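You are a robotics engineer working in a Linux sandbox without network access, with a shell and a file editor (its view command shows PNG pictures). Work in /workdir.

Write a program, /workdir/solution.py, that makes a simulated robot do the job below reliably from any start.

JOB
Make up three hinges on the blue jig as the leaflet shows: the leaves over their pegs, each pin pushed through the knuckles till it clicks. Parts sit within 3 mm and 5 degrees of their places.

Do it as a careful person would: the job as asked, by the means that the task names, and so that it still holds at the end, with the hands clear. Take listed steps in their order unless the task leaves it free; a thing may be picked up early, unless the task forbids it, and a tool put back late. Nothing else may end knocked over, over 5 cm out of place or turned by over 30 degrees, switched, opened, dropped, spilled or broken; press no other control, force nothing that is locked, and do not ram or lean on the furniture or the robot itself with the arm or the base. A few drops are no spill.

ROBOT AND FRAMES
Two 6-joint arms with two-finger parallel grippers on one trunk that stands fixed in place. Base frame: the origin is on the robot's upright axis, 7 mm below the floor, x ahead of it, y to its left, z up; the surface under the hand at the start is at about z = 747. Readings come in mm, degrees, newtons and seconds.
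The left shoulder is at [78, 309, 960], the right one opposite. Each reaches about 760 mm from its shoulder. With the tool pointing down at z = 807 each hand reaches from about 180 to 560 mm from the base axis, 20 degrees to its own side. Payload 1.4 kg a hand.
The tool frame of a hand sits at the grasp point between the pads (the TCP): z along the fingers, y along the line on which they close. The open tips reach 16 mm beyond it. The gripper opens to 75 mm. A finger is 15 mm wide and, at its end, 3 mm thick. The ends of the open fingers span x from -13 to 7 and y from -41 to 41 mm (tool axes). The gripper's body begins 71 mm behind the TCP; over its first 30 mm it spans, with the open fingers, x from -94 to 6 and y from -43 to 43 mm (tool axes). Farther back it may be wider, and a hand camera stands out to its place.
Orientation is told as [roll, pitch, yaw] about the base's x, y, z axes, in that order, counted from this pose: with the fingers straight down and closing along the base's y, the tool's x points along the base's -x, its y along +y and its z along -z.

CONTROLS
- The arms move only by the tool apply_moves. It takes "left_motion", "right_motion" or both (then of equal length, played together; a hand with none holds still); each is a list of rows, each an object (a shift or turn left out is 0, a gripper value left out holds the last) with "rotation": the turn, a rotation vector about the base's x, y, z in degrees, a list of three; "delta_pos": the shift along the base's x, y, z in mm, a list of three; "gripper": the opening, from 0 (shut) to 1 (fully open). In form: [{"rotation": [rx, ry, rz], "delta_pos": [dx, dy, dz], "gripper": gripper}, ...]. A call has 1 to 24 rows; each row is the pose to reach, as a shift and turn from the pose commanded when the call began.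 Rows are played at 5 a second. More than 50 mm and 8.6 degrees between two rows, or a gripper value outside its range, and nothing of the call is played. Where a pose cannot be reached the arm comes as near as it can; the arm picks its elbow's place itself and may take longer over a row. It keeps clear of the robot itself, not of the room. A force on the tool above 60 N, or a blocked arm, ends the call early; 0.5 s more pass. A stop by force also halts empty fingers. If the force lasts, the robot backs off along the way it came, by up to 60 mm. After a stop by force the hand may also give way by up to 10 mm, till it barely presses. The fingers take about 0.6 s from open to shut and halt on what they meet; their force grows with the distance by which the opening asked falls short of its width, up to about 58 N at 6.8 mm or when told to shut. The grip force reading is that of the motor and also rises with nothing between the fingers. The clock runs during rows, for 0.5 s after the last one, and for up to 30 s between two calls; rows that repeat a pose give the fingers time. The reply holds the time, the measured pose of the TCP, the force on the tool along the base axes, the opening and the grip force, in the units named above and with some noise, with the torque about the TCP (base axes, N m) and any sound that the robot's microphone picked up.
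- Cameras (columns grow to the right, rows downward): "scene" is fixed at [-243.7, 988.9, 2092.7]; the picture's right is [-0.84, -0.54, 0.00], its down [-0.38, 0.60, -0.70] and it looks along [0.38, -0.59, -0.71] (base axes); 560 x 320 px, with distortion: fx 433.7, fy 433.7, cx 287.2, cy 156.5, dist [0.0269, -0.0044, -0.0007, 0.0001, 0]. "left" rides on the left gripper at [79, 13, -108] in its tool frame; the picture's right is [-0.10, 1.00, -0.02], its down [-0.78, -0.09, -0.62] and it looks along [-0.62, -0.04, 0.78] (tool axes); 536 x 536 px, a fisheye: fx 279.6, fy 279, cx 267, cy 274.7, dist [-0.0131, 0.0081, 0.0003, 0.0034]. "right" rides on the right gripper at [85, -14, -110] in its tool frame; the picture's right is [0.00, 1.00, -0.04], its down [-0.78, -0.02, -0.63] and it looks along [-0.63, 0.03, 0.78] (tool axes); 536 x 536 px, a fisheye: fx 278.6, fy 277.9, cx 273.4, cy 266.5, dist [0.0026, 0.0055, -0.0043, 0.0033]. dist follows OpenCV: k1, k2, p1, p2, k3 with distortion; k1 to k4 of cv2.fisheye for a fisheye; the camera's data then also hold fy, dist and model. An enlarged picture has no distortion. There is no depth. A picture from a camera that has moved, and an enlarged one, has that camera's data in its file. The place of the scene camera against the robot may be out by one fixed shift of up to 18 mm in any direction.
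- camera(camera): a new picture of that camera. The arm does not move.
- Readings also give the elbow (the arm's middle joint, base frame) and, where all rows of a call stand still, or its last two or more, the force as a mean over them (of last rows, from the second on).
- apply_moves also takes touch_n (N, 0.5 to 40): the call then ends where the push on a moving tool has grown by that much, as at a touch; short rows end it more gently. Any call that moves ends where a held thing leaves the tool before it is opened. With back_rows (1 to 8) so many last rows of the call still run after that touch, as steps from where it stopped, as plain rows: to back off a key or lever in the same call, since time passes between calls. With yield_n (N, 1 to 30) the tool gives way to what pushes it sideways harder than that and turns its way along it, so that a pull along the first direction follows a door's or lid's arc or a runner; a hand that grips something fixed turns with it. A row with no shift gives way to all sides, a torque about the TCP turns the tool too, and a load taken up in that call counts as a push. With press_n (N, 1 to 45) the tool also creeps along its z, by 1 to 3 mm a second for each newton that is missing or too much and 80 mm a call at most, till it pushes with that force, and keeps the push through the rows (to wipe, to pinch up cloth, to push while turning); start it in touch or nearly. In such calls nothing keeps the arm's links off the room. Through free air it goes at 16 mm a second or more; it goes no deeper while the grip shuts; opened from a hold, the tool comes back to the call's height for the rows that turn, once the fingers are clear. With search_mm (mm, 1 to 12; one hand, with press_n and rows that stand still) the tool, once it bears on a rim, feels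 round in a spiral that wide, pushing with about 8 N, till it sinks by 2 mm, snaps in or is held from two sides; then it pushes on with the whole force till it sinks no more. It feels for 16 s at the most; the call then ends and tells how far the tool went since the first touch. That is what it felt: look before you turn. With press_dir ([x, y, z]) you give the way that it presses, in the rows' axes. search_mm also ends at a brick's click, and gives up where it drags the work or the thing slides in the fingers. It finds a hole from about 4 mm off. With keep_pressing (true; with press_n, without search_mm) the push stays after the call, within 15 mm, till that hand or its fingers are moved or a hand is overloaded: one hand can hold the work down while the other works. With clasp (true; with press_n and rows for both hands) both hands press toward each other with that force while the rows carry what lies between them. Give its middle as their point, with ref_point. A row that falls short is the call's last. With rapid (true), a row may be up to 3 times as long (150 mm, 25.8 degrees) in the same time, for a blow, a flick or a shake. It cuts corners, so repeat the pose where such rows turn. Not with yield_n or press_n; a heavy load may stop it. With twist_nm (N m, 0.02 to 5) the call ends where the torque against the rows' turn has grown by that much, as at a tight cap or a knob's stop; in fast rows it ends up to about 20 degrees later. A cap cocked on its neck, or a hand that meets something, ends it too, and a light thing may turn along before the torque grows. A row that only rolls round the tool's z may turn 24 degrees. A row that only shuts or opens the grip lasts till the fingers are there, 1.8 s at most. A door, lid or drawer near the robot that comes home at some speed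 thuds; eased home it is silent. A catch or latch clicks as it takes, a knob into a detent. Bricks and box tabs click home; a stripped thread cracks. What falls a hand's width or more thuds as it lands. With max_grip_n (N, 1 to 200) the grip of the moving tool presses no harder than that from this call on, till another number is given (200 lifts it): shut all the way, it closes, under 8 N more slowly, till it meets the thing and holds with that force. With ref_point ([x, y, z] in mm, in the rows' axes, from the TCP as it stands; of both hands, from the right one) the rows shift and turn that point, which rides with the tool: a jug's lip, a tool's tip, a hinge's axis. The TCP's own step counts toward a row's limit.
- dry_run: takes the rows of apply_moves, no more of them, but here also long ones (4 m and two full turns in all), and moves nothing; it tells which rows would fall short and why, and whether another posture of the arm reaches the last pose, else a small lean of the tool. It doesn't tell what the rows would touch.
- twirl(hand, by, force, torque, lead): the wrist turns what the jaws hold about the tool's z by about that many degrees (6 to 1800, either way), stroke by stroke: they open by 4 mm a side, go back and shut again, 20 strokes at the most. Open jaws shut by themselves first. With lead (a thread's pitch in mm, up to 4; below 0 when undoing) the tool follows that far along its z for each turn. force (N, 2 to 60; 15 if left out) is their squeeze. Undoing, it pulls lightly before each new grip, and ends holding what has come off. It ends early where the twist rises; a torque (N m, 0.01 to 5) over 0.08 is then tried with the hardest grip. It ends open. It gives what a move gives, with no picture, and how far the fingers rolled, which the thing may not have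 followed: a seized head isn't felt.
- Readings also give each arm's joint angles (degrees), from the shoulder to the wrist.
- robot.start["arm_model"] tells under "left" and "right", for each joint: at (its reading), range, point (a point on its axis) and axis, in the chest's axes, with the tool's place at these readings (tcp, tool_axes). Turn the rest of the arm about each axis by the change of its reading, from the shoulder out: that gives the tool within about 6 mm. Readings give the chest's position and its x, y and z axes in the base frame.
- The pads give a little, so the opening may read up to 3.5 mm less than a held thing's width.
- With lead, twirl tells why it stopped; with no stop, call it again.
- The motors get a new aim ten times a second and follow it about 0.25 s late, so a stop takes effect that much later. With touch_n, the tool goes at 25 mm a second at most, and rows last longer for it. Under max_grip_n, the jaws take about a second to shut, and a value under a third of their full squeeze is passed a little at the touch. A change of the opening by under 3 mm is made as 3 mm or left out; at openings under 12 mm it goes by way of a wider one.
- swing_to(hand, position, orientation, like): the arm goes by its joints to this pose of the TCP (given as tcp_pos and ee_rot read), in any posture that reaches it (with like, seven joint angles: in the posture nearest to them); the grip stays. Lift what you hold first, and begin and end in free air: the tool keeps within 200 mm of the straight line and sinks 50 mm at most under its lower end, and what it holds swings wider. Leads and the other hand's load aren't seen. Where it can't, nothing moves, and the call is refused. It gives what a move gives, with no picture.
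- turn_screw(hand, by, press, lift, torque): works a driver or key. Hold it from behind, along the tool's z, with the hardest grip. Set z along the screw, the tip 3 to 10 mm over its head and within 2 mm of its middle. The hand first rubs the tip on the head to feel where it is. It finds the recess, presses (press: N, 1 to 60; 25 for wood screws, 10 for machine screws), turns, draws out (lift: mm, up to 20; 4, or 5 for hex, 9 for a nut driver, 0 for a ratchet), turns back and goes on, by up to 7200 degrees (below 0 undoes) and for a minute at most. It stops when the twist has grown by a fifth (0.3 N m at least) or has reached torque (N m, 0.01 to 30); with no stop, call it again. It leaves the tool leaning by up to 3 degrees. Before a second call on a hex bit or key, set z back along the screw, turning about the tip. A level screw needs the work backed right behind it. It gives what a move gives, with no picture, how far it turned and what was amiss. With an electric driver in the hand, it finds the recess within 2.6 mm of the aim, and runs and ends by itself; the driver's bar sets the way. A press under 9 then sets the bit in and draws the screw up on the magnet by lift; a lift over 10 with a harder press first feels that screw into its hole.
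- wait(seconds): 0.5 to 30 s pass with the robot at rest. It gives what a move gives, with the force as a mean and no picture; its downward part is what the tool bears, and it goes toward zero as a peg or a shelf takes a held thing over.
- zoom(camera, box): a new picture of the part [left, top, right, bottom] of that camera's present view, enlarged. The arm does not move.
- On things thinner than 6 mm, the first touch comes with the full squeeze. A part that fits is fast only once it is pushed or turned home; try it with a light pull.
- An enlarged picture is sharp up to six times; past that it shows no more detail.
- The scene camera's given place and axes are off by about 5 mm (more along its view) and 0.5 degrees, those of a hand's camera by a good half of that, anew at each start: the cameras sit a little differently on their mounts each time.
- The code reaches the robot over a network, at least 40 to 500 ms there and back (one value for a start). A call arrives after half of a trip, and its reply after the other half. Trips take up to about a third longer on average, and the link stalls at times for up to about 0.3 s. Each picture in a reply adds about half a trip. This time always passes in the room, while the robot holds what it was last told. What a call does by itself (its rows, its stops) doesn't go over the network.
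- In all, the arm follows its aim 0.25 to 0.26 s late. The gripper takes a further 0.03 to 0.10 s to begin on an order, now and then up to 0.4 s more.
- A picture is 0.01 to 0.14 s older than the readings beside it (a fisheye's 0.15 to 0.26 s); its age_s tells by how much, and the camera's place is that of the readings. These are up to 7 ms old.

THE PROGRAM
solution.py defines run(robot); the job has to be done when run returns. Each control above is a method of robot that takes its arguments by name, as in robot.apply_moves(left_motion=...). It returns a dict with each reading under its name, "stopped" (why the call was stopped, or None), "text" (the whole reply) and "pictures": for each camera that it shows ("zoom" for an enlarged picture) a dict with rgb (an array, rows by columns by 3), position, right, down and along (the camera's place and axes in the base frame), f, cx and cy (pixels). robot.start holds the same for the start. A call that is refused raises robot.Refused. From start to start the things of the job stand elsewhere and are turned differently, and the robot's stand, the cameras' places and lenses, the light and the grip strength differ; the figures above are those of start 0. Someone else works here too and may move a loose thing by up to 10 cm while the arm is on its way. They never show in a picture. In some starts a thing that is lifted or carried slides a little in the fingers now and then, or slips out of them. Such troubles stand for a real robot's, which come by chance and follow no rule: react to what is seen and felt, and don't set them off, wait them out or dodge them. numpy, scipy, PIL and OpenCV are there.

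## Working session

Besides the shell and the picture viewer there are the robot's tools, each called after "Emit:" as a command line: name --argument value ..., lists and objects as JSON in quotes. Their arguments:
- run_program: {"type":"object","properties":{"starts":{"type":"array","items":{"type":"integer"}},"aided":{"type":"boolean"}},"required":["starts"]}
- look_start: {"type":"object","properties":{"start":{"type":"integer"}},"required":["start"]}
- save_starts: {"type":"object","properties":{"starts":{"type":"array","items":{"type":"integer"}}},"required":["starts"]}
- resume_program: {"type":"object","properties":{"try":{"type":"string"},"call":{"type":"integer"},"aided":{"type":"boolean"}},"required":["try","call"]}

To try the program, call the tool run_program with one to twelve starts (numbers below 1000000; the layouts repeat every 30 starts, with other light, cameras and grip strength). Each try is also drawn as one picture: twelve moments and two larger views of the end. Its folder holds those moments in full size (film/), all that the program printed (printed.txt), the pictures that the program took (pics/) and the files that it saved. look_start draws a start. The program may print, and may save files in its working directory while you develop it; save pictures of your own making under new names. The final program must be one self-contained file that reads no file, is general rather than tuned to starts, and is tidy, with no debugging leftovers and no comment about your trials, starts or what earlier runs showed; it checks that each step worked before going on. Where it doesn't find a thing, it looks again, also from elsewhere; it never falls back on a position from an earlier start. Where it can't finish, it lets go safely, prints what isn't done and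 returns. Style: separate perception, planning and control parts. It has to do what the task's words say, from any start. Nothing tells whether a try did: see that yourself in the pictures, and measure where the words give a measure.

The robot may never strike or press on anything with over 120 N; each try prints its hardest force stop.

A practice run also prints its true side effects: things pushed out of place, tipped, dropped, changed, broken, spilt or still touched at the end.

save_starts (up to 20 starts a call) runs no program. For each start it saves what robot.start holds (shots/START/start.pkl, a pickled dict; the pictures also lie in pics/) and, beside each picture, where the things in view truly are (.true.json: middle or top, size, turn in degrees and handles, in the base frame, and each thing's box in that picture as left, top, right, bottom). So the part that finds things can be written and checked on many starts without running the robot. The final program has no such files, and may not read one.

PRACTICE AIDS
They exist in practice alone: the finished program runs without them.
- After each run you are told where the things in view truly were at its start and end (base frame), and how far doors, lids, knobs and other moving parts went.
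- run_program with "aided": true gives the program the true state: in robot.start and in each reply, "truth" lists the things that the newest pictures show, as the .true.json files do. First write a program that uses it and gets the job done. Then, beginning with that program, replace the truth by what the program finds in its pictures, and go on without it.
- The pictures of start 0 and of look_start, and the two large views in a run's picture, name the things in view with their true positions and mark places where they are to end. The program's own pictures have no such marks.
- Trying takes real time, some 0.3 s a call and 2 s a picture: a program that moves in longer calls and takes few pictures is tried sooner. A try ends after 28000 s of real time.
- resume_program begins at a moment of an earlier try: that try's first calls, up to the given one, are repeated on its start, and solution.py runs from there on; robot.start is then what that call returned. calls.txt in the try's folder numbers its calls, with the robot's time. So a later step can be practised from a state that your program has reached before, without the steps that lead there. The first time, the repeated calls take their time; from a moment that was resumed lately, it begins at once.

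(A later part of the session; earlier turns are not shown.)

```bash
cd /workdir && wc -l src/*.py && cat src/80_job.py
```

```text
   19 src/00_head.py
  111 src/10_geom.py
  154 src/20_solids.py
  105 src/30_parts.py
  211 src/40_view.py
   59 src/45_calib.py
  143 src/50_find.py
  275 src/60_plan.py
  111 src/65_rescue.py
  107 src/70_arm.py
  153 src/75_scout.py
  377 src/80_job.py
 1825 total
# ======================================================================================
# Control: the job
# ======================================================================================

MOST_ACTIONS, MOST_MISHAPS, MOST_DEAD_ENDS = 150, 30, 4
MOST_DRIVES = 4  # fresh grasps on a pin that sticks
PAD_GIVE = 1.3  # by so much the gap reads less than the width of what is held
NUDGES = [(0, 0), (0, 0), (0.6, 0), (-0.6, 0), (0, 0.6), (0, -0.6), (1.1, 0), (-1.1, 0)]  # of the aim, try by try


class Fitter(Scout):
    """Takes the parts to the jig and fits them."""

    def __init__(self, robot):
        super().__init__(robot)
        self.routes = {}
        self.drives, self.withstood = dict.fromkeys(STATION_Y, 0), dict.fromkeys(STATION_Y, 0.0)
        self.dead_ends = 0
        self.kind, self.hold = None, None  # the kind of part in hand, and its pose in the tool's frame
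        self.last_place = None  # where a part went missing

    @property
    def held(self):
        return Part(self.kind, self.arm.tool @ self.hold, self.scale)

    def driving_grasps(self):
        return [DrivingGrasp(side, pitch, roll, self.scale)
                for side in SIDES for pitch in range(20, 51, 5) for roll in range(-30, 31, 15)]

    def carry(self, T, pace, **push):
        """Move the held part to the pose T."""
        self.arm.move(T @ inv(self.hold), pace=pace, **push)

    def view_held(self, also=()):
        """Measure how the part lies in the hand, and return the picture."""
        if self.arm.gap < 3:
            raise Mishap(f"the {self.kind} has slipped out of the hand")
        sight = self.arm.look(np.r_[self.held.corners, np.reshape(also, (-1, 3))])
        fits = []
        for slack in (CLOSE_SLACK[self.kind], SLIP_SLACK[self.kind]):
            fits.append(sight.fit(SHAPES[self.kind], self.held.pose, slack, rounds=3))
            if fits[-1].score > CLEAR_FIT:
                break
        fit = max(fits, key=lambda fit: fit.score)
        if fit.score < POOR_FIT:
            raise Mishap(f"the {self.kind} is not seen in the hand")
        self.hold = inv(self.arm.tool) @ fit.pose
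        return sight

    def approach(self, T, covers):
        """Bring the tool to T, near the jig, and return the jig's rough pose as seen from there."""
        self.travel(T)
        jig = self.locate_jig(self.arm.look(), self.calibration.jig, (3, 4, 3, 0.7, 0.7, 0.7, 0), covers)
        return self.calibration.jig if jig is None else jig

    def bring(self, T):
        """Approach with the held part, to the pose T."""
        return self.approach(T @ inv(self.hold), [Part(self.kind, T, self.scale)])

    def view_jig(self, station, jig):
        """The jig's pose, from a picture that reaches past both fingers."""
        seen = self.locate_jig(self.arm.look(self.round_station(station, jig, 120)), jig, JIG_SLACK, [self.held])
        if seen is None:
            raise Mishap("the jig does not look as it should")
        return seen

    def line_up(self, station, jig):
        """Measure both the held part and the jig from here, and return the jig's pose."""
        sight = self.view_held(self.round_station(station, jig))
        jig = self.view_jig(station, jig)
        fit = sight.fit(self.bench.jig_shape(), jig, FINE_SLACK, [self.held])
        print("   fine", round(fit.score, 2), offset(self.bench.seat(self.kind, station, jig), self.bench.seat(self.kind, station, fit.pose)).round(2))  #dbg
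        return fit.pose if fit.score > FAIR_FIT else jig

    # ----- taking up and laying down

    def take_hold(self, part, grasp, hinge=()):
        """From above the part, close the fingers on it.  hinge lists the leaves in which it sticks, if any."""
        arm, rise = self.arm, 0.0
        arm.opening = grasp.width + 9
        for _ in range(2):
            arm.move(lifted(part.pose @ grasp.tool, 15), pace=12)
            arm.settle(lifted(part.pose @ grasp.tool, 15), (1.5, 1.5, 2), tries=3)
            covers = hinge or self.bench.covers(part)
            fit = arm.look(part.corners).fit(SHAPES[part.kind], part.pose, CLOSE_SLACK[part.kind], covers, rounds=3)
            if fit.score < POOR_FIT:
                break
            part.pose = pose((part.pose if hinge else fit.pose)[:3, :3], fit.pose[:3, 3])
            T = lifted(part.pose @ grasp.tool, rise)
            arm.move(T, pace=5)
            arm.settle(T, (1.5, 1.5, 0.6), tries=4)
            print("   at", round(fit.score, 2), step_between(T, arm.tool).round(1))  #dbg
            arm.grip(0.0)
            excess = arm.gap + PAD_GIVE - grasp.width
            if abs(excess) < 1.8:
                self.kind, self.hold = part.kind, inv(arm.tool) @ part.pose
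                return
            print("   excess", round(excess, 1))  #dbg
            rise = 1.2 if excess > 0 else -1.0
            arm.grip(max(arm.gap, grasp.width) + 9)
        grasp.failures += 1
        self.bench.snags.append(part.pose @ grasp.tool)
        raise Mishap(f"the fingers do not get hold of the {part.kind}")

    def pick(self, part, grasp):
        self.use(grasp.side)
        self.bench.loose.remove(part)
        self.travel(shift(z=HOVER) @ part.pose @ grasp.tool)
        sight, seen = self.examine(part)
        if not seen or not seen.looks_like(part, sight.eye, 15) or np.linalg.norm(offset(part.pose, seen.pose)[3:]) > 15:
            self.bench.mirages.append(part)
            self.bench.snags.append(part.pose @ grasp.tool)
            raise Mishap(f"the {part.kind} does not lie as it was seen")
        self.take_hold(seen, grasp)
        self.arm.move(shift(z=25) @ self.arm.tool, pace=8)
        self.view_held()

    def let_go(self):
        self.hold = None
        self.arm.grip(min(FULL_GAP, max(self.arm.gap, 8) + 9))
        self.arm.move(lifted(self.arm.tool, HOVER - 10), pace=10)

    def lay_down(self, T):
        """Lay the held part on the table, at the pose T."""
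        self.travel(shift(z=15) @ T @ inv(self.hold))
        self.view_held()
        self.bench.loose.append(self.lower(T))

    def set_aside(self):
        """Set the held part on a free spot of the table, however it is held."""
        arm = self.arm
        _, T = landing(Part(self.kind, self.hold, self.scale), arm.side, arm.tool, self.bench)
        if T is not None: print("   aside", tool_values(arm.tool).round(), tool_values(T).round(), round(tilt(T @ self.hold)))  #dbg
        if T is None:
            self.let_go()
            return
        if not arm.travel(shift(z=12) @ T, T[2, 3] + 48):
            raise Mishap(f"the {arm.side} arm did not get to the table")
        self.last_place = self.lower(T @ self.hold).middle

    def lower(self, T):
        """Lower the held part till it rests near T, let go of it and return it."""
        for height in range(3, -14, -2):
            self.carry(shift(z=height) @ T, 4)
            if self.held.pose[2, 3] - T[2, 3] - height > 3.5:
                break
        part = self.held
        self.let_go()
        return part

    # ----- the leaves

    def place_leaf(self, station):
        """Put the held leaf over its pegs."""
        clear = (2 * KNUCKLE if self.kind == ONE else PEG_HEIGHT) * self.scale
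        jig = self.bring(shift(z=21) @ self.bench.seat(self.kind, station))
        for nudge in NUDGES:
            self.carry(shift(z=clear + 5) @ self.bench.seat(self.kind, station, jig), 8)
            jig = self.line_up(station, jig)
            seat = self.bench.seat(self.kind, station, jig)
            self.arm.settle(seat @ shift(*nudge, clear + 1.5) @ inv(self.hold), (0.5, 0.5, 1.0))
            self.carry(seat @ shift(*nudge, clear - 5), 2)
            if offset(seat, self.held.pose)[2] < clear - 1.5:
                self.carry(seat @ shift(z=0.5), 2)
                if offset(seat, self.held.pose)[2] < PEG_HEIGHT * self.scale - 2:
                    self.let_go()
                    self.inspect_leaf(self.kind, station, jig)
                    return
        raise Mishap(f"the {self.kind} does not go over its pegs")

    # ----- the pins

    def place_pin(self, station):
        before = shift(-PIN_LENGTH * self.scale - 14)
        jig = self.bring(shift(z=25) @ self.bench.seat(PIN, station) @ before)
        try:
            jig = self.feed_pin(station, jig)
        except Mishap:
            self.carry(self.bench.seat(PIN, station, jig) @ before, 6)
            raise
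        self.push_pin(station, jig)

    def feed_pin(self, station, jig):
        """Feed the tip of the held pin into the first knuckle, and return the jig's pose as seen from there."""
        length = PIN_LENGTH * self.scale
        for up, across in NUDGES:
            self.carry(self.bench.seat(PIN, station, jig) @ shift(-length - 10), 6)
            jig = self.line_up(station, jig)
            seat = self.bench.seat(PIN, station, jig)
            self.arm.settle(seat @ shift(-length - 4, across, up) @ inv(self.hold), (1.5, 0.6, 0.6),
                            point=apply(self.hold, (length, 0, 0)))
            self.carry(seat @ shift(-length + 4, across, up), 2)
            self.carry(seat @ shift(-length + 17), 3)
            loaded = self.view_jig(station, jig)
            tip = offset(self.bench.seat(PIN, station, loaded), self.held.pose @ shift(length))
            print("   entered?", tip.round(1), offset(seat, self.held.pose @ shift(length)).round(1))  #dbg
            if tip[0] > 7 and np.hypot(*tip[1:3]) < 3.5:
                return loaded
        raise Mishap("the pin does not find the bore")

    def push_pin(self, station, jig):
        """Push the held pin along the bore with a slowly growing force, till it clicks or the arm can't push harder."""
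        arm, seat = self.arm, self.bench.seat(PIN, station, jig)
        arm.clicked, arm.trim, force, gap = False, np.zeros(6), 0.0, arm.gap
        x = offset(seat, self.held.pose)[0]
        self.bench.fitted.add((PIN, station))
        self.bench.proud[station] = -x
        try:
            for _ in range(130):
                if arm.clicked or x > 14 or arm.gap < gap - 1.5 or force > strength(arm.tool, arm.side, seat):
                    break
                self.carry(seat @ shift(x + 2), 3, force=force * seat[:3, :3] @ PUSH, point=apply(self.hold, (-6, 0, 0)))
                gone = offset(seat, self.held.pose)[0] - x
                print("   push", round(force, 1), offset(seat, self.held.pose).round(1))  #dbg
                x, force = x + gone, max(0.0, force + 0.18 * (4 - gone))
            self.carry(seat @ shift(min(0.0, x - 2 - force / 5)), 8)
        finally:
            self.withstood[station] = max(force, self.withstood[station])
            self.let_go()
        self.inspect_pin(station, jig)

    def drive_pin(self, station):
        """Take a stronger hold of a pin that sticks out, and push it on."""
        seat, need = self.bench.seat(PIN, station), min(MOST_PUSH, self.withstood[station] + 10)
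        grasp = min(self.driving_grasps, key=lambda grasp: grasp.cost_to_push(seat, need, self.calibration))
        grasp.failures += 1
        print("   drive", grasp.side, grasp.pitch, grasp.roll)  #dbg
        self.use(grasp.side)
        self.arm.clicked = False
        jig = self.approach(shift(z=HOVER) @ self.bench.seated(PIN, station).pose @ grasp.tool, [])
        self.inspect_pin(station, jig)
        if station in self.bench.proud:
            self.take_hold(self.bench.seated(PIN, station, jig), grasp, self.bench.leaves(station, jig))
            out = self.bench.seated(PIN, station, np.eye(4)).pose
            self.push_pin(station, self.held.pose @ inv(out))
        grasp.failures -= station not in self.bench.proud

    # ----- checking

    def view_station(self, kind, station, jig):
        """A picture of a station's part through the open fingers, and the jig's pose in it."""
        if self.arm.opening < FULL_GAP:
            self.arm.grip(FULL_GAP)
        expected = self.bench.seated(kind, station, jig)
        sight = self.arm.look(np.r_[self.round_station(station, jig, 55), expected.corners])
        seen = self.locate_jig(sight, jig, JIG_SLACK, [expected])
        return sight, jig if seen is None else seen

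    def inspect_leaf(self, kind, station, jig):
        """Check that a leaf is in its place at this station."""
        sight, jig = self.view_station(kind, station, jig)
        seat, mates = self.bench.seat(kind, station, jig), self.bench.leaves(station, jig)
        fit = sight.fit(SHAPES[kind], seat, SEATED_SLACK[kind], [leaf for leaf in mates if leaf.kind != kind], rounds=3)
        print("   seated?", round(fit.score, 2), offset(seat, fit.pose).round(1))  #dbg
        if fit.score < POOR_FIT or np.abs(offset(seat, fit.pose)).max() > 2.0:
            self.bench.reject(kind, station)
            raise Mishap(f"the {kind} of the {station} hinge is not in its place")
        self.bench.fitted.add((kind, station))

    def inspect_pin(self, station, jig):
        """See whether the pin of this station is in its bore, and by how much it sticks out."""
        sight, jig = self.view_station(PIN, station, jig)
        seat = self.bench.seat(PIN, station, jig)
        guesses = [Part(PIN, seat @ shift(-out), self.scale) for out in range(0, 71, 7)]
        score, pin = best_match(sight, guesses, SEATED_SLACK[PIN], 2, self.bench.leaves(station, jig))
        print("   seated?", round(score, 2), offset(seat, pin.pose).round(1))  #dbg
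        self.bench.proud.pop(station, None)
        if score < FAINT_FIT or np.hypot(*offset(seat, pin.pose)[1:3]) > 4:
            self.bench.reject(PIN, station)
            raise Mishap(f"the pin of the {station} hinge is not in its bore")
        if offset(seat, pin.pose)[0] < (-3.0 if station in self.clicks else -1.5):
            self.bench.proud[station] = -offset(seat, pin.pose)[0]

    def review(self, station):
        """Go and check again what was fitted at a station."""
        seat = self.bench.seat(TWO, station)
        grasp = min(grasps_for(TWO, self.scale),
                    key=lambda grasp: grasp.cost(seat, self.calibration) + (grasp.side != self.arm.side))
        self.use(grasp.side)
        jig = self.approach(seat @ shift(-15, 0, HOVER) @ grasp.tool, [])
        if (PIN, station) in self.bench.fitted:
            self.inspect_pin(station, jig)
        else:
            for leaf in self.bench.leaves(station):
                self.inspect_leaf(leaf.kind, station, jig)

    def recover(self):
        """After a mishap, get the hand empty and clear of everything."""
        if self.hold is not None and self.arm.gap > 3:
            self.set_aside()
        elif self.hold is not None or self.arm.opening < FULL_GAP and offset(self.calibration.jig, self.arm.tool)[2] < 20:
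            self.let_go()

    # ----- the steps of the leaflet

    def rescue(self):
        """Take a stranded leaf to the table, the uppermost first; False if there is none that can be taken."""
        for leaf in sorted(filter(self.bench.is_stranded, self.bench.loose), key=lambda part: -part.middle[2]):
            grasp = rescuing_grasp(leaf, self.bench)
            if grasp:
                self.pick(leaf, grasp)
                self.set_aside()
                self.bench.unsettle(leaf.middle)
                return True
        return False

    def next_leg(self, kind):
        """Move one part of this kind onward."""
        if kind not in self.routes:
            self.routes[kind] = Routes(kind, self.bench)
        leg = self.routes[kind].next_leg()
        if leg is None:
            self.dead_ends += 1
            self.bench.doubt(kind)
            return
        part, station, grasp, stop = leg
        self.pick(part, grasp)
        if stop is not None:
            self.lay_down(stop)
        elif kind == PIN:
            self.place_pin(station)
        else:
            self.place_leaf(station)

    def advance(self):
        """Do the next thing that the job needs; False if there is none."""
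        self.recover()
        bench, kind = self.bench, self.bench.step()
        sticking = [station for station in bench.proud if self.drives[station] < MOST_DRIVES]
        if bench.unchecked:
            station = min(bench.unchecked)
            bench.unchecked.remove(station)
            self.review(station)
        elif sticking:
            self.drives[sticking[0]] += 1
            self.drive_pin(sticking[0])
        elif kind and self.dead_ends < MOST_DEAD_ENDS:
            self.search([kind])
            if not bench.unchecked and not self.rescue():
                self.next_leg(kind)
        else:
            return False
        return True

    def work(self):
        """Follow the leaflet, making good what goes wrong on the way."""
        mishaps = 0
        for _ in range(MOST_ACTIONS):
            try:
                if mishaps >= MOST_MISHAPS or not self.advance():
                    return
            except Mishap as mishap:
                print(f"Trying again: {mishap}")
                mishaps += 1
                self.bench.unsettle(self.arm.tool[:3, 3])

    def withdraw(self):
        """Put down what is held and take both hands away."""
        for action in (self.recover, lambda: self.park("left"), lambda: self.park("right")):
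            with contextlib.suppress(Mishap):
                action()


def run(robot):
    fitter = Fitter(robot)
    try:
        fitter.survey()
        fitter.work()
    except Mishap as mishap:
        print(f"Giving up: {mishap}")
    fitter.withdraw()
    for kind in STEPS:
        for station in fitter.bench.vacant(kind):
            print(f"Not done: the {kind} of the {station} hinge")
    for station, out in fitter.bench.proud.items():
        print(f"Not done: the pin of the {station} hinge sticks out by {out:.0f} mm")
```

```bash
cd /workdir && cat src/60_plan.py src/75_scout.py
```

```text
# ======================================================================================
# Planning
# ======================================================================================

JOINT_LOW = np.array([-100.0, -30.0, 24.0, -85.0, -80.0, -114.0])
JOINT_HIGH = np.array([100.0, 110.0, 150.0, 85.0, 80.0, 114.0])
STIFFNESS = np.array([80.0, 80.0, 80.0, 10.0, 10.0, 10.0])  # N m per radian
MOST_GIVE = 26.0  # degrees by which a joint may be loaded before the arm counts as blocked
HOVER = 45.0  # height above a part from which it is looked at
PUSH = np.array([1.0, 0.0, -0.13])  # along the pin, and a little down to keep the hinge on its pegs
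MOST_PUSH = 40.0  # N


def tool_pose(position, yaw=0.0, pitch=0.0, roll=0.0):
    """Fingers down, tipped forward by the pitch, then leant by the roll and turned by the yaw."""
    return pose(rot("z", yaw) @ rot("x", roll) @ rot("y", -pitch) @ FINGERS_DOWN, position)


def tool_values(T):
    yaw, roll, pitch = Rotation.from_matrix(T[:3, :3] @ FINGERS_DOWN).as_euler("ZXY", degrees=True)
    return np.r_[T[:3, 3], yaw, -pitch, roll]


def glide(A, B, pace):
    """Tool poses from A to B, at most pace mm apart, easing in and out."""
    start, way = tool_values(A), tool_values(B) - tool_values(A)
    rows = int(np.ceil(1.3 * max(np.linalg.norm(way[:3]) / pace, np.linalg.norm(way[3:]) / min(6.5, pace / 2), 0.5)))
    shares = np.arange(1, rows + 1) / rows
    values = start + np.outer(shares - 0.3 * np.sin(2 * np.pi * shares) / (2 * np.pi), way)
    return [tool_pose(v[:3], *v[3:]) for v in values]


def wrist_detour(A, B, side):
    """Tool poses to pass between A and B if gliding straight would take the wrist out of its range."""
    if all(joints(T, side)[3] < JOINT_HIGH[3] and abs(joints(T, side)[5]) < JOINT_HIGH[5] for T in glide(A, B, 30)):
        return []
    start, way = joints(A, side), joints(B, side) - joints(A, side)
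    shares = np.linspace(0, 1, int(np.abs(way).max() / 40) + 2)[1:-1]
    return [pose(forward(start + share * way, side)[:3, :3], (A + share * (B - A))[:3, 3]) for share in shares]


def lifted(T, height):
    """The tool pose drawn back upward, along the faces of the fingers."""
    return shift(*height * unit([0, 0, 1] - T[2, 1] * T[:3, 1])) @ T


def give(q, side, force, point):
    """By how many degrees the joints give when a point of the tool pushes with this force."""
    here = apply(forward(q, side), point)
    levers = [(apply(forward(q + step, side), point) - here) / np.radians(0.1) for step in 0.1 * np.eye(6)]
    return np.degrees(np.dot(levers, force) / 1000 / STIFFNESS)


def strength(T, side, seat):
    """How hard a hand at the tool pose T can push a pin into this seat."""
    return min(MOST_PUSH, MOST_GIVE / np.abs(give(joints(T, side), side, seat[:3, :3] @ PUSH, (0, 0, 8))).max())


def leeway(T, side, calibration):
    """By how many degrees the joints keep within their ranges at this true tool pose."""
    true = joints(T, side)
    read = true - calibration.errors[side][:6]
    return min((read - JOINT_LOW).min(), (JOINT_HIGH - read).min(), true[2] - JOINT_LOW[2])


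def strain(T, side, calibration):
    """How awkward it is for the arm to work at and above this tool pose; infinite if it can't."""
    room = min(leeway(shift(z=z) @ T, side, calibration) for z in (0, HOVER))
    return np.inf if room < 0 or T[1, 1] < -0.76 else 4 * max(0, 1 - room / 15) ** 2


def viewpoint(position, yaw, pitch, side, calibration):
    """The nearest reachable thing to this tool pose: pitched further, or else drawn back."""
    inward = unit((shoulder(side) - position) * [1, 1, 0])
    for back, more in itertools.product(range(0, 400, 15), range(0, 19, 3)):
        T = tool_pose(position + back * inward, yaw, min(pitch + more, 38))
        if leeway(T, side, calibration) > 12:
            return T
    return None


def finger_span(pitch, height):
    """How far a pitched finger reaches behind and ahead of its lowest corner, up to a height above it."""
    tip = (FINGER_FRONT - FINGER_BACK) * rot("y", -pitch)[::2, 0]
    return -height * np.tan(np.radians(pitch)), tip[0] + max(0.0, (height - tip[1]) * np.tan(np.radians(41 - pitch)))


class Grasp:
    """A way for one hand to hold a part: a leaf across its width, a pin by its head."""

    def __init__(self, kind, side, yaw, pitch, scale):
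        self.side, self.pitch, self.best_pitch, self.failures = side, pitch, 15 if kind == PIN else 20, 0
        low, high = scale * np.array((PLATE_INNER, PLATE_OUTER) if kind == TWO else EXTENT[kind][1])
        self.width = high - low
        if kind == PIN:
            corner = [-finger_span(pitch, 8.0)[1] - 1.2, 0.0, -4.8]
        else:
            corner = [-np.mean(finger_span(pitch, 12.0)) * np.cos(np.radians(yaw)), (low + high) / 2, -1.5]
        self.tool = shift(*corner) @ tool_pose((0, 0, 0), yaw, pitch) @ shift(-FINGER_FRONT, 0, -FINGER_END)
        if kind == ONE:  # the finger on the knuckle keeps above the other leaf's plate
            self.tool = shift(y=low) @ pose(rot("x", 4.5)) @ shift(y=-low) @ self.tool

    def cost(self, T, calibration):
        """How awkward this grasp is on a part at T; infinite if the arm can't do it."""
        pitch, roll = tool_values(T @ self.tool)[4:]
        if abs(roll) > 40 or not -25 < pitch < 52:
            return np.inf
        return (1.0 + self.failures + ((self.pitch - self.best_pitch) / 20) ** 2 + 0.4 * max(0, pitch - 40)
                + strain(T @ self.tool, self.side, calibration))


class DrivingGrasp(Grasp):
    """A deep, flat grasp on the head of a pin that sticks out of its hinge.  It spares the wrist."""

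    def __init__(self, side, pitch, roll, scale):
        super().__init__(PIN, side, 0, pitch, scale)
        self.roll = roll
        self.tool = tool_pose((-2.5, 0, -0.5), 0, pitch, roll) @ shift(-FINGER_BACK, 0, -FINGER_END)

    def cost_to_push(self, seat, need, calibration):
        """How awkward this grasp is for pushing a pin into the seat with the needed force."""
        poses = [seat @ shift(x) @ self.tool for x in (0, -45)]
        lack = max(0.0, need - min(strength(T, self.side, seat) for T in poses))
        return (2 * self.failures + lack + 0.1 * self.pitch + 0.05 * abs(self.roll)
                + max(strain(T, self.side, calibration) for T in poses))


def grasps_for(kind, scale):
    return [Grasp(kind, side, yaw, pitch, scale) for side in SIDES
            for yaw in ((0,) if kind == PIN else (0, 180)) for pitch in range(10, 51, 5)]


class Bench:
    """What is known of the work: the jig, the loose parts, and the (kind, station) of those fitted."""

    def __init__(self):
        self.calibration = Calibration()
        self.loose, self.fitted, self.racks = [], set(), []
        self.proud = {}  # by how much the pin of a station still sticks out
        self.unchecked = set()  # stations whose parts may have been disturbed
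        self.rejects = collections.Counter()  # how often each fitted part has failed its check
        self.mirages = []  # what looked like parts but proved to be none
        self.snags = []  # tool poses at which a part could not be got hold of

    def seat(self, kind, station, jig=None):
        """Where a part of this kind belongs."""
        offset = (-LEAF_HALF, STATION_Y[station], KNUCKLE) if kind == PIN else (0, STATION_Y[station], 0)
        return (self.calibration.jig if jig is None else jig) @ shift(*self.calibration.scale * np.array(offset))

    def seated(self, kind, station, jig=None):
        out = self.proud.get(station, 0.0) if kind == PIN else 0.0
        return Part(kind, self.seat(kind, station, jig) @ shift(-out), self.calibration.scale)

    def leaves(self, station, jig=None):
        return [self.seated(kind, station, jig) for kind in (TWO, ONE) if (kind, station) in self.fitted]

    def vacant(self, kind):
        return [station for station in STATION_Y if (kind, station) not in self.fitted]

    def missing(self, kind):
        return sum(part.kind == kind for part in self.loose) < len(self.vacant(kind))

    def step(self):
        """The kind of part that is to be fitted next, or None."""
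        return next((kind for kind in STEPS if self.vacant(kind)), None)

    def built(self):
        """The jig and what has been fitted on it."""
        return [Part(JIG, self.calibration.jig, self.calibration.scale)] + [self.seated(*seat) for seat in self.fitted]

    def covers(self, part):
        """What may hide some of a loose part; set a little low, so that a small error does not bury the part."""
        return [Part(other.kind, shift(z=-3) @ other.pose, other.scale) for other in self.built()
                if np.linalg.norm(other.surface - part.middle, axis=1).min() < 45]

    def knows(self, part, eye):
        return (any(part.looks_like(other, eye) for other in self.loose)
                or any(part.looks_like(self.seated(*seat), eye, 12 if part.kind == PIN else 5) for seat in self.fitted)
                or sum(part.looks_like(other, eye) for other in self.mirages) > 3)

    def note(self, part):
        """Take note of a part that has been found: a loose one, a leaf on its pegs or a pin in a hinge."""
        for station in self.vacant(part.kind):
            off = offset(self.seat(part.kind, station), part.pose)
            if part.kind == PIN:
                tip = apply(inv(self.seat(PIN, station)) @ part.pose, (PIN_LENGTH * part.scale, 0, 0))
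                in_place = 3 < tip[0] < 85 and np.hypot(*tip[1:]) < 5 and len(self.leaves(station)) == 2
            else:
                in_place = np.abs(off).max() < 3 and self.rejects[part.kind, station] < 3
            if in_place:
                self.fitted.add((part.kind, station))
                self.unchecked.add(station)
                return
        self.loose.append(part)

    def reject(self, kind, station):
        self.fitted.discard((kind, station))
        self.rejects[kind, station] += 1

    def unsettle(self, place):
        """Doubt everything that may have been disturbed round this place."""
        self.loose = [part for part in self.loose if np.linalg.norm((part.middle - place)[:2]) > 110]
        self.unchecked |= {station for _, station in self.fitted
                           if np.linalg.norm(self.seat(TWO, station)[:2, 3] - place[:2]) < 170}

    def doubt(self, kind):
        """Forget the loose parts of this kind, so that they are looked for anew."""
        self.mirages += [part for part in self.loose if part.kind == kind]
        self.loose = [part for part in self.loose if part.kind != kind]

    def jig_shape(self):
        """The jig with the leaves that are on it."""
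        leaves = [leaf_solids(kind, STATION_Y[station]) for kind, station in sorted(self.fitted) if kind != PIN]
        return Shape(sum(leaves, SHAPES[JIG].solids), SHAPES[JIG].spacing)

    def spots(self):
        """Places on the table in front of the jig."""
        level = TABLE * self.calibration.scale
        return apply(self.calibration.jig, [(x, y, level) for x in (-115, -150) for y in range(-100, 101, 50)])

    def is_free(self, spot):
        return all(np.linalg.norm((spot - point)[:2]) > 100 for point in self.racks + [p.middle for p in self.loose])

    def is_stranded(self, part):
        """Whether this is a leaf that lies aslant, on the jig, or where the fingers have snagged."""
        x, y, _ = apply(inv(self.calibration.jig), part.middle) / part.scale
        return part.kind != PIN and (tilt(part.pose) > 6 or abs(x) < JIG_X[1] + 20 and abs(y) < JIG_HALF + 20
                                     or any(np.linalg.norm(snag[:3, 3] - part.middle) < 40 for snag in self.snags))

    def surroundings(self, part):
        """Points on the known things near a part, and on a floor under its lowest point."""
        floor = np.mgrid[-60:60:2.5, -60:60:2.5, :1].reshape(3, -1).T + np.r_[part.middle[:2], part.surface[:, 2].min()]
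        points = np.concatenate([floor] + [other.surface for other in self.loose + self.built() if other is not part])
        return points[np.linalg.norm(points - part.middle, axis=1) < 80]


class Routes:
    """Plans how parts of one kind get to the jig: directly, or laid down on the way and taken anew."""

    def __init__(self, kind, bench):
        self.kind, self.bench, self.grasps = kind, bench, grasps_for(kind, bench.calibration.scale)
        rest = shift(z=HEAD * bench.calibration.scale if kind == PIN else 0.0)
        stops = [flat(*spot, yaw) @ rest for spot in bench.spots() for yaw in range(-180, 180, 20)]
        to_jig, scale = inv(bench.calibration.jig), bench.calibration.scale
        self.stops = [T for T in stops if Part(kind, to_jig @ T, scale).corners[:, 0].max() < -62]
        self.at_stops = np.array([self.costs(T) for T in self.stops])

    def costs(self, T):
        return np.array([grasp.cost(T, self.bench.calibration) for grasp in self.grasps])

    def first_leg(self, start, goal):
        """The cheapest route's cost, its first grasp, and its first stop (None if that is the goal)."""
        at_stops = self.at_stops + [[0.0 if self.bench.is_free(T[:3, 3]) else np.inf] for T in self.stops]
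        at_start, direct = self.costs(start), self.costs(goal)
        onward = direct
        for _ in range(2):
            by_stop = at_stops + (at_stops + onward).min(1, keepdims=True) + 1.0
            onward = np.minimum(direct, by_stop.min(0))
        best = np.argmin(at_start + onward)
        stop = None if direct[best] <= onward[best] else self.stops[by_stop[:, best].argmin()]
        return at_start[best] + onward[best], self.grasps[best], stop

    def next_leg(self):
        """The next leg of the cheapest way to share the parts out: part, station, grasp and stop, or None."""
        parts = [part for part in self.bench.loose if part.kind == self.kind]
        stations = self.bench.vacant(self.kind)
        legs = {(part, n): self.first_leg(part.pose, self.bench.seat(self.kind, n)) for part in parts for n in stations}
        count = min(len(parts), len(stations))
        shares = [list(zip(some, order)) for some in itertools.combinations(parts, count)
                  for order in itertools.permutations(stations, count)]
        share = min(shares, key=lambda pairs: sum(min(legs[pair][0], 100.0) for pair in pairs))
        pair = min(share, key=lambda pair: legs[pair][0] - 50 * (tilt(pair[0].pose) > 6), default=None)
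        return pair + legs[pair][1:] if pair and np.isfinite(legs[pair][0]) else None


# ======================================================================================
# Control: getting about and looking round
# ======================================================================================

TABLE_GUESS = 750.0
FARTHEST = 150.0  # behind the jig's middle: what is seen beyond is print on the leaflet
TRAVEL_HEIGHT, CARRYING_HEIGHT = 55.0, 35.0  # of the grasp point above the pads

# Looks are (position, yaw, pitch) of the left hand, mirrored for the right: the first in the
# base frame, the others about the jig or about the place where something went missing.
FIRST_LOOKS = [((450, 150, 930), 0, 25), ((420, 0, 950), -15, 20), ((400, 280, 980), 0, 20)]
JIG_LOOKS = [((-90, 60, 130), 0, 12), ((-50, 95, 80), -40, 5), ((-40, 70, 60), 20, 22), ((0, 97, 45), 0, 20),
             ((-10, 0, 50), 0, 22)]
PART_LOOKS = [((10, 310, 100), 0, 15), ((-80, 280, 70), 0, 12)]
FURTHER_LOOKS = [((x, y, 90), 0, 10) for y in (220, 380, 60, 500) for x in (30, -70, -170)]
NEAR_LOOKS = [((0, 0, 100), 0, 12), ((-40, 40, 75), -20, 10), ((25, -30, 80), 15, 15)]


class Scout:
    """Moves the hands about, one at a time, and keeps the bench up to date with what they see."""

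    def __init__(self, robot):
        self.bench = Bench()
        self.calibration = self.bench.calibration
        self.arms = {side: Arm(robot, side, self.calibration) for side in SIDES}
        self.arm, self.random = self.arms["left"], np.random.default_rng(0)

    @property
    def scale(self):
        return self.calibration.scale

    def park(self, side):
        arm, home = self.arms[side], tool_pose((250, 480 * SIDES[side], 960))
        if np.linalg.norm(arm.tool[:3, 3] - home[:3, 3]) > 70:
            arm.travel(home, min(900, arm.tool[2, 3] + 70))

    def use(self, side):
        """Work with the open hand of that side from now on, with the other one out of its way."""
        for other in SIDES.keys() - {side}:
            self.park(other)
        self.arm = self.arms[side]
        self.arm.opening = FULL_GAP

    def sides(self):
        """Both sides, the one in use first."""
        return sorted(SIDES, key=lambda side: side != self.arm.side)

    def travel(self, T):
        height = TRAVEL_HEIGHT if self.arm.opening else CARRYING_HEIGHT
        if not self.arm.travel(T, self.calibration.jig[2, 3] + height):
            raise Mishap(f"the {self.arm.side} arm did not get where it was sent")

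    def go_to_look(self, look, origin):
        (position, yaw, pitch), sign = look, SIDES[self.arm.side]
        T = viewpoint(apply(origin, np.multiply(position, (1, sign, 1))), heading(origin) + sign * yaw, pitch,
                      self.arm.side, self.calibration)
        if T is not None:
            self.arm.travel(T, T[2, 3])

    def discover_jig(self):
        for look, side in itertools.product(FIRST_LOOKS, SIDES):
            self.use(side)
            self.go_to_look(look, np.eye(4))
            sight = self.arm.look()
            fit = find_jig(sight, TABLE_GUESS)
            if fit:
                self.calibration.add(side, self.arm.reading, inv(sight.camera) @ fit.pose, 0.15)
                return
        raise Mishap("the jig is not to be seen")

    def find_fingers(self):
        """Measure where the camera sits on its hand, from the fingertips over the bare table."""
        arm, fits = self.arm, []
        for y in (95, 20, 170):
            self.go_to_look(((-190, y, 110), 0, 0), self.calibration.jig)
            sight = arm.look(apply(arm.tool, [(0, -40, 8), (0, 40, 8)]))
            fits.append(Fit(sight.picture, hand_shape(FULL_GAP), arm.mount, (3, 2, 4, 0.2, 0.2, 0.2, 0)))
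            if fits[-1].score > CLEAR_FIT:
                break
        self.calibration.mounts[arm.side] = max(fits, key=lambda fit: fit.score).pose

    def calibrate(self):
        """Learn the arm's errors by looking at the jig from several postures."""
        self.find_fingers()
        near_half = list(itertools.product(JIG_X, SIDES[self.arm.side] * np.array([-30, JIG_HALF]), [PAD_FOOT]))
        for look in JIG_LOOKS:
            jig = self.calibration.jig
            self.go_to_look(look, jig)
            sight = self.arm.look()
            fits = [sight.fit(SHAPES[JIG], jig, (5, 6, 4, 1.5, 1.5, 1.5, 2), rounds=3),
                    find_jig(sight, jig[2, 3] + PAD_FOOT)]
            jig = max(filter(None, fits), key=lambda fit: fit.score).pose
            sight = self.arm.look(apply(jig, self.scale * np.array(near_half)))
            fit = sight.fit(SHAPES[JIG], jig, (1, 1, 1, 0.7, 1.5, 0.5, 2), rounds=3)
            if fit.score > FAIR_FIT:
                self.calibration.add(self.arm.side, self.arm.reading, inv(sight.camera) @ fit.pose, 1.0)

    def examine(self, guess):
        """A close picture of what is guessed to be a part, and the part that it shows, or None."""
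        sight = self.arm.look(guess.corners)
        return sight, identify(sight, guess, self.calibration.jig[2, 3], self.bench.covers(guess))

    def scan(self, kinds):
        """Look for parts of these kinds from here, and have a closer look at each that is new."""
        bench, sight, jig = self.bench, self.arm.look(), self.calibration.jig
        for pins, height in [(False, -11), (True, -11)] + [(False, 6)] * bool(bench.fitted or bench.rejects):
            wanted = [kind for kind in kinds if (kind == PIN) == pins and bench.missing(kind)]
            guesses = spot_parts(sight, np.r_[self.arm.tool[:2, 3], jig[2, 3] + height], 170, pins) if wanted else []
            new = (guess for guess in guesses if any(map(bench.missing, wanted))
                   and not bench.knows(guess, sight.eye) and offset(jig, guess.centre)[0] < FARTHEST)
            for guess in itertools.islice(new, 5):
                close, part = self.examine(guess)
                if (part and bench.missing(part.kind) and not bench.knows(part, sight.eye)
                        and (pins or shows_holes(close, part))):
                    bench.note(part)

    def search(self, kinds, place=None):
        """Look round the given place, then everywhere, till no part of these kinds is missing."""
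        looks = []
        if place is not None:
            nearer = min(SIDES, key=lambda side: np.linalg.norm(place - shoulder(side)) - 60 * (side == self.arm.side))
            looks += [(nearer, look, shift(*place[:2], self.calibration.jig[2, 3])) for look in NEAR_LOOKS]
        for group in (PART_LOOKS, FURTHER_LOOKS):
            looks += [(side, look, self.calibration.jig) for side in self.sides() for look in group]
        for side, look, origin in looks:
            if not any(self.bench.missing(kind) for kind in kinds):
                return
            self.use(side)
            self.go_to_look(look, origin @ shift(*self.random.uniform(-8, 8, 3)))  # never twice the same view
            self.scan(kinds)

    def survey(self):
        self.discover_jig()
        for side in self.sides():
            self.use(side)
            self.calibrate()
        self.search(STEPS)
        self.bench.racks = [part.middle for part in self.bench.loose]

    def locate_jig(self, sight, guess, slack, covers=()):
        """The jig's pose as this camera sees it from here, or None."""
        for widening in (1, 2.5):
            fit = sight.fit(self.bench.jig_shape(), guess, widening * np.array(slack), covers, rounds=3)
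            if fit.score > FAIR_FIT:
                break
        return fit.pose if fit.score > FAINT_FIT else None

    def round_station(self, station, jig, half_width=40):
        """Points that frame a station."""
        corners = [(x, y, z) for x, z in ((-48, TABLE), (35, 12)) for y in (-half_width, half_width)]
        return apply(self.bench.seat(TWO, station, jig), self.scale * np.array(corners))
```

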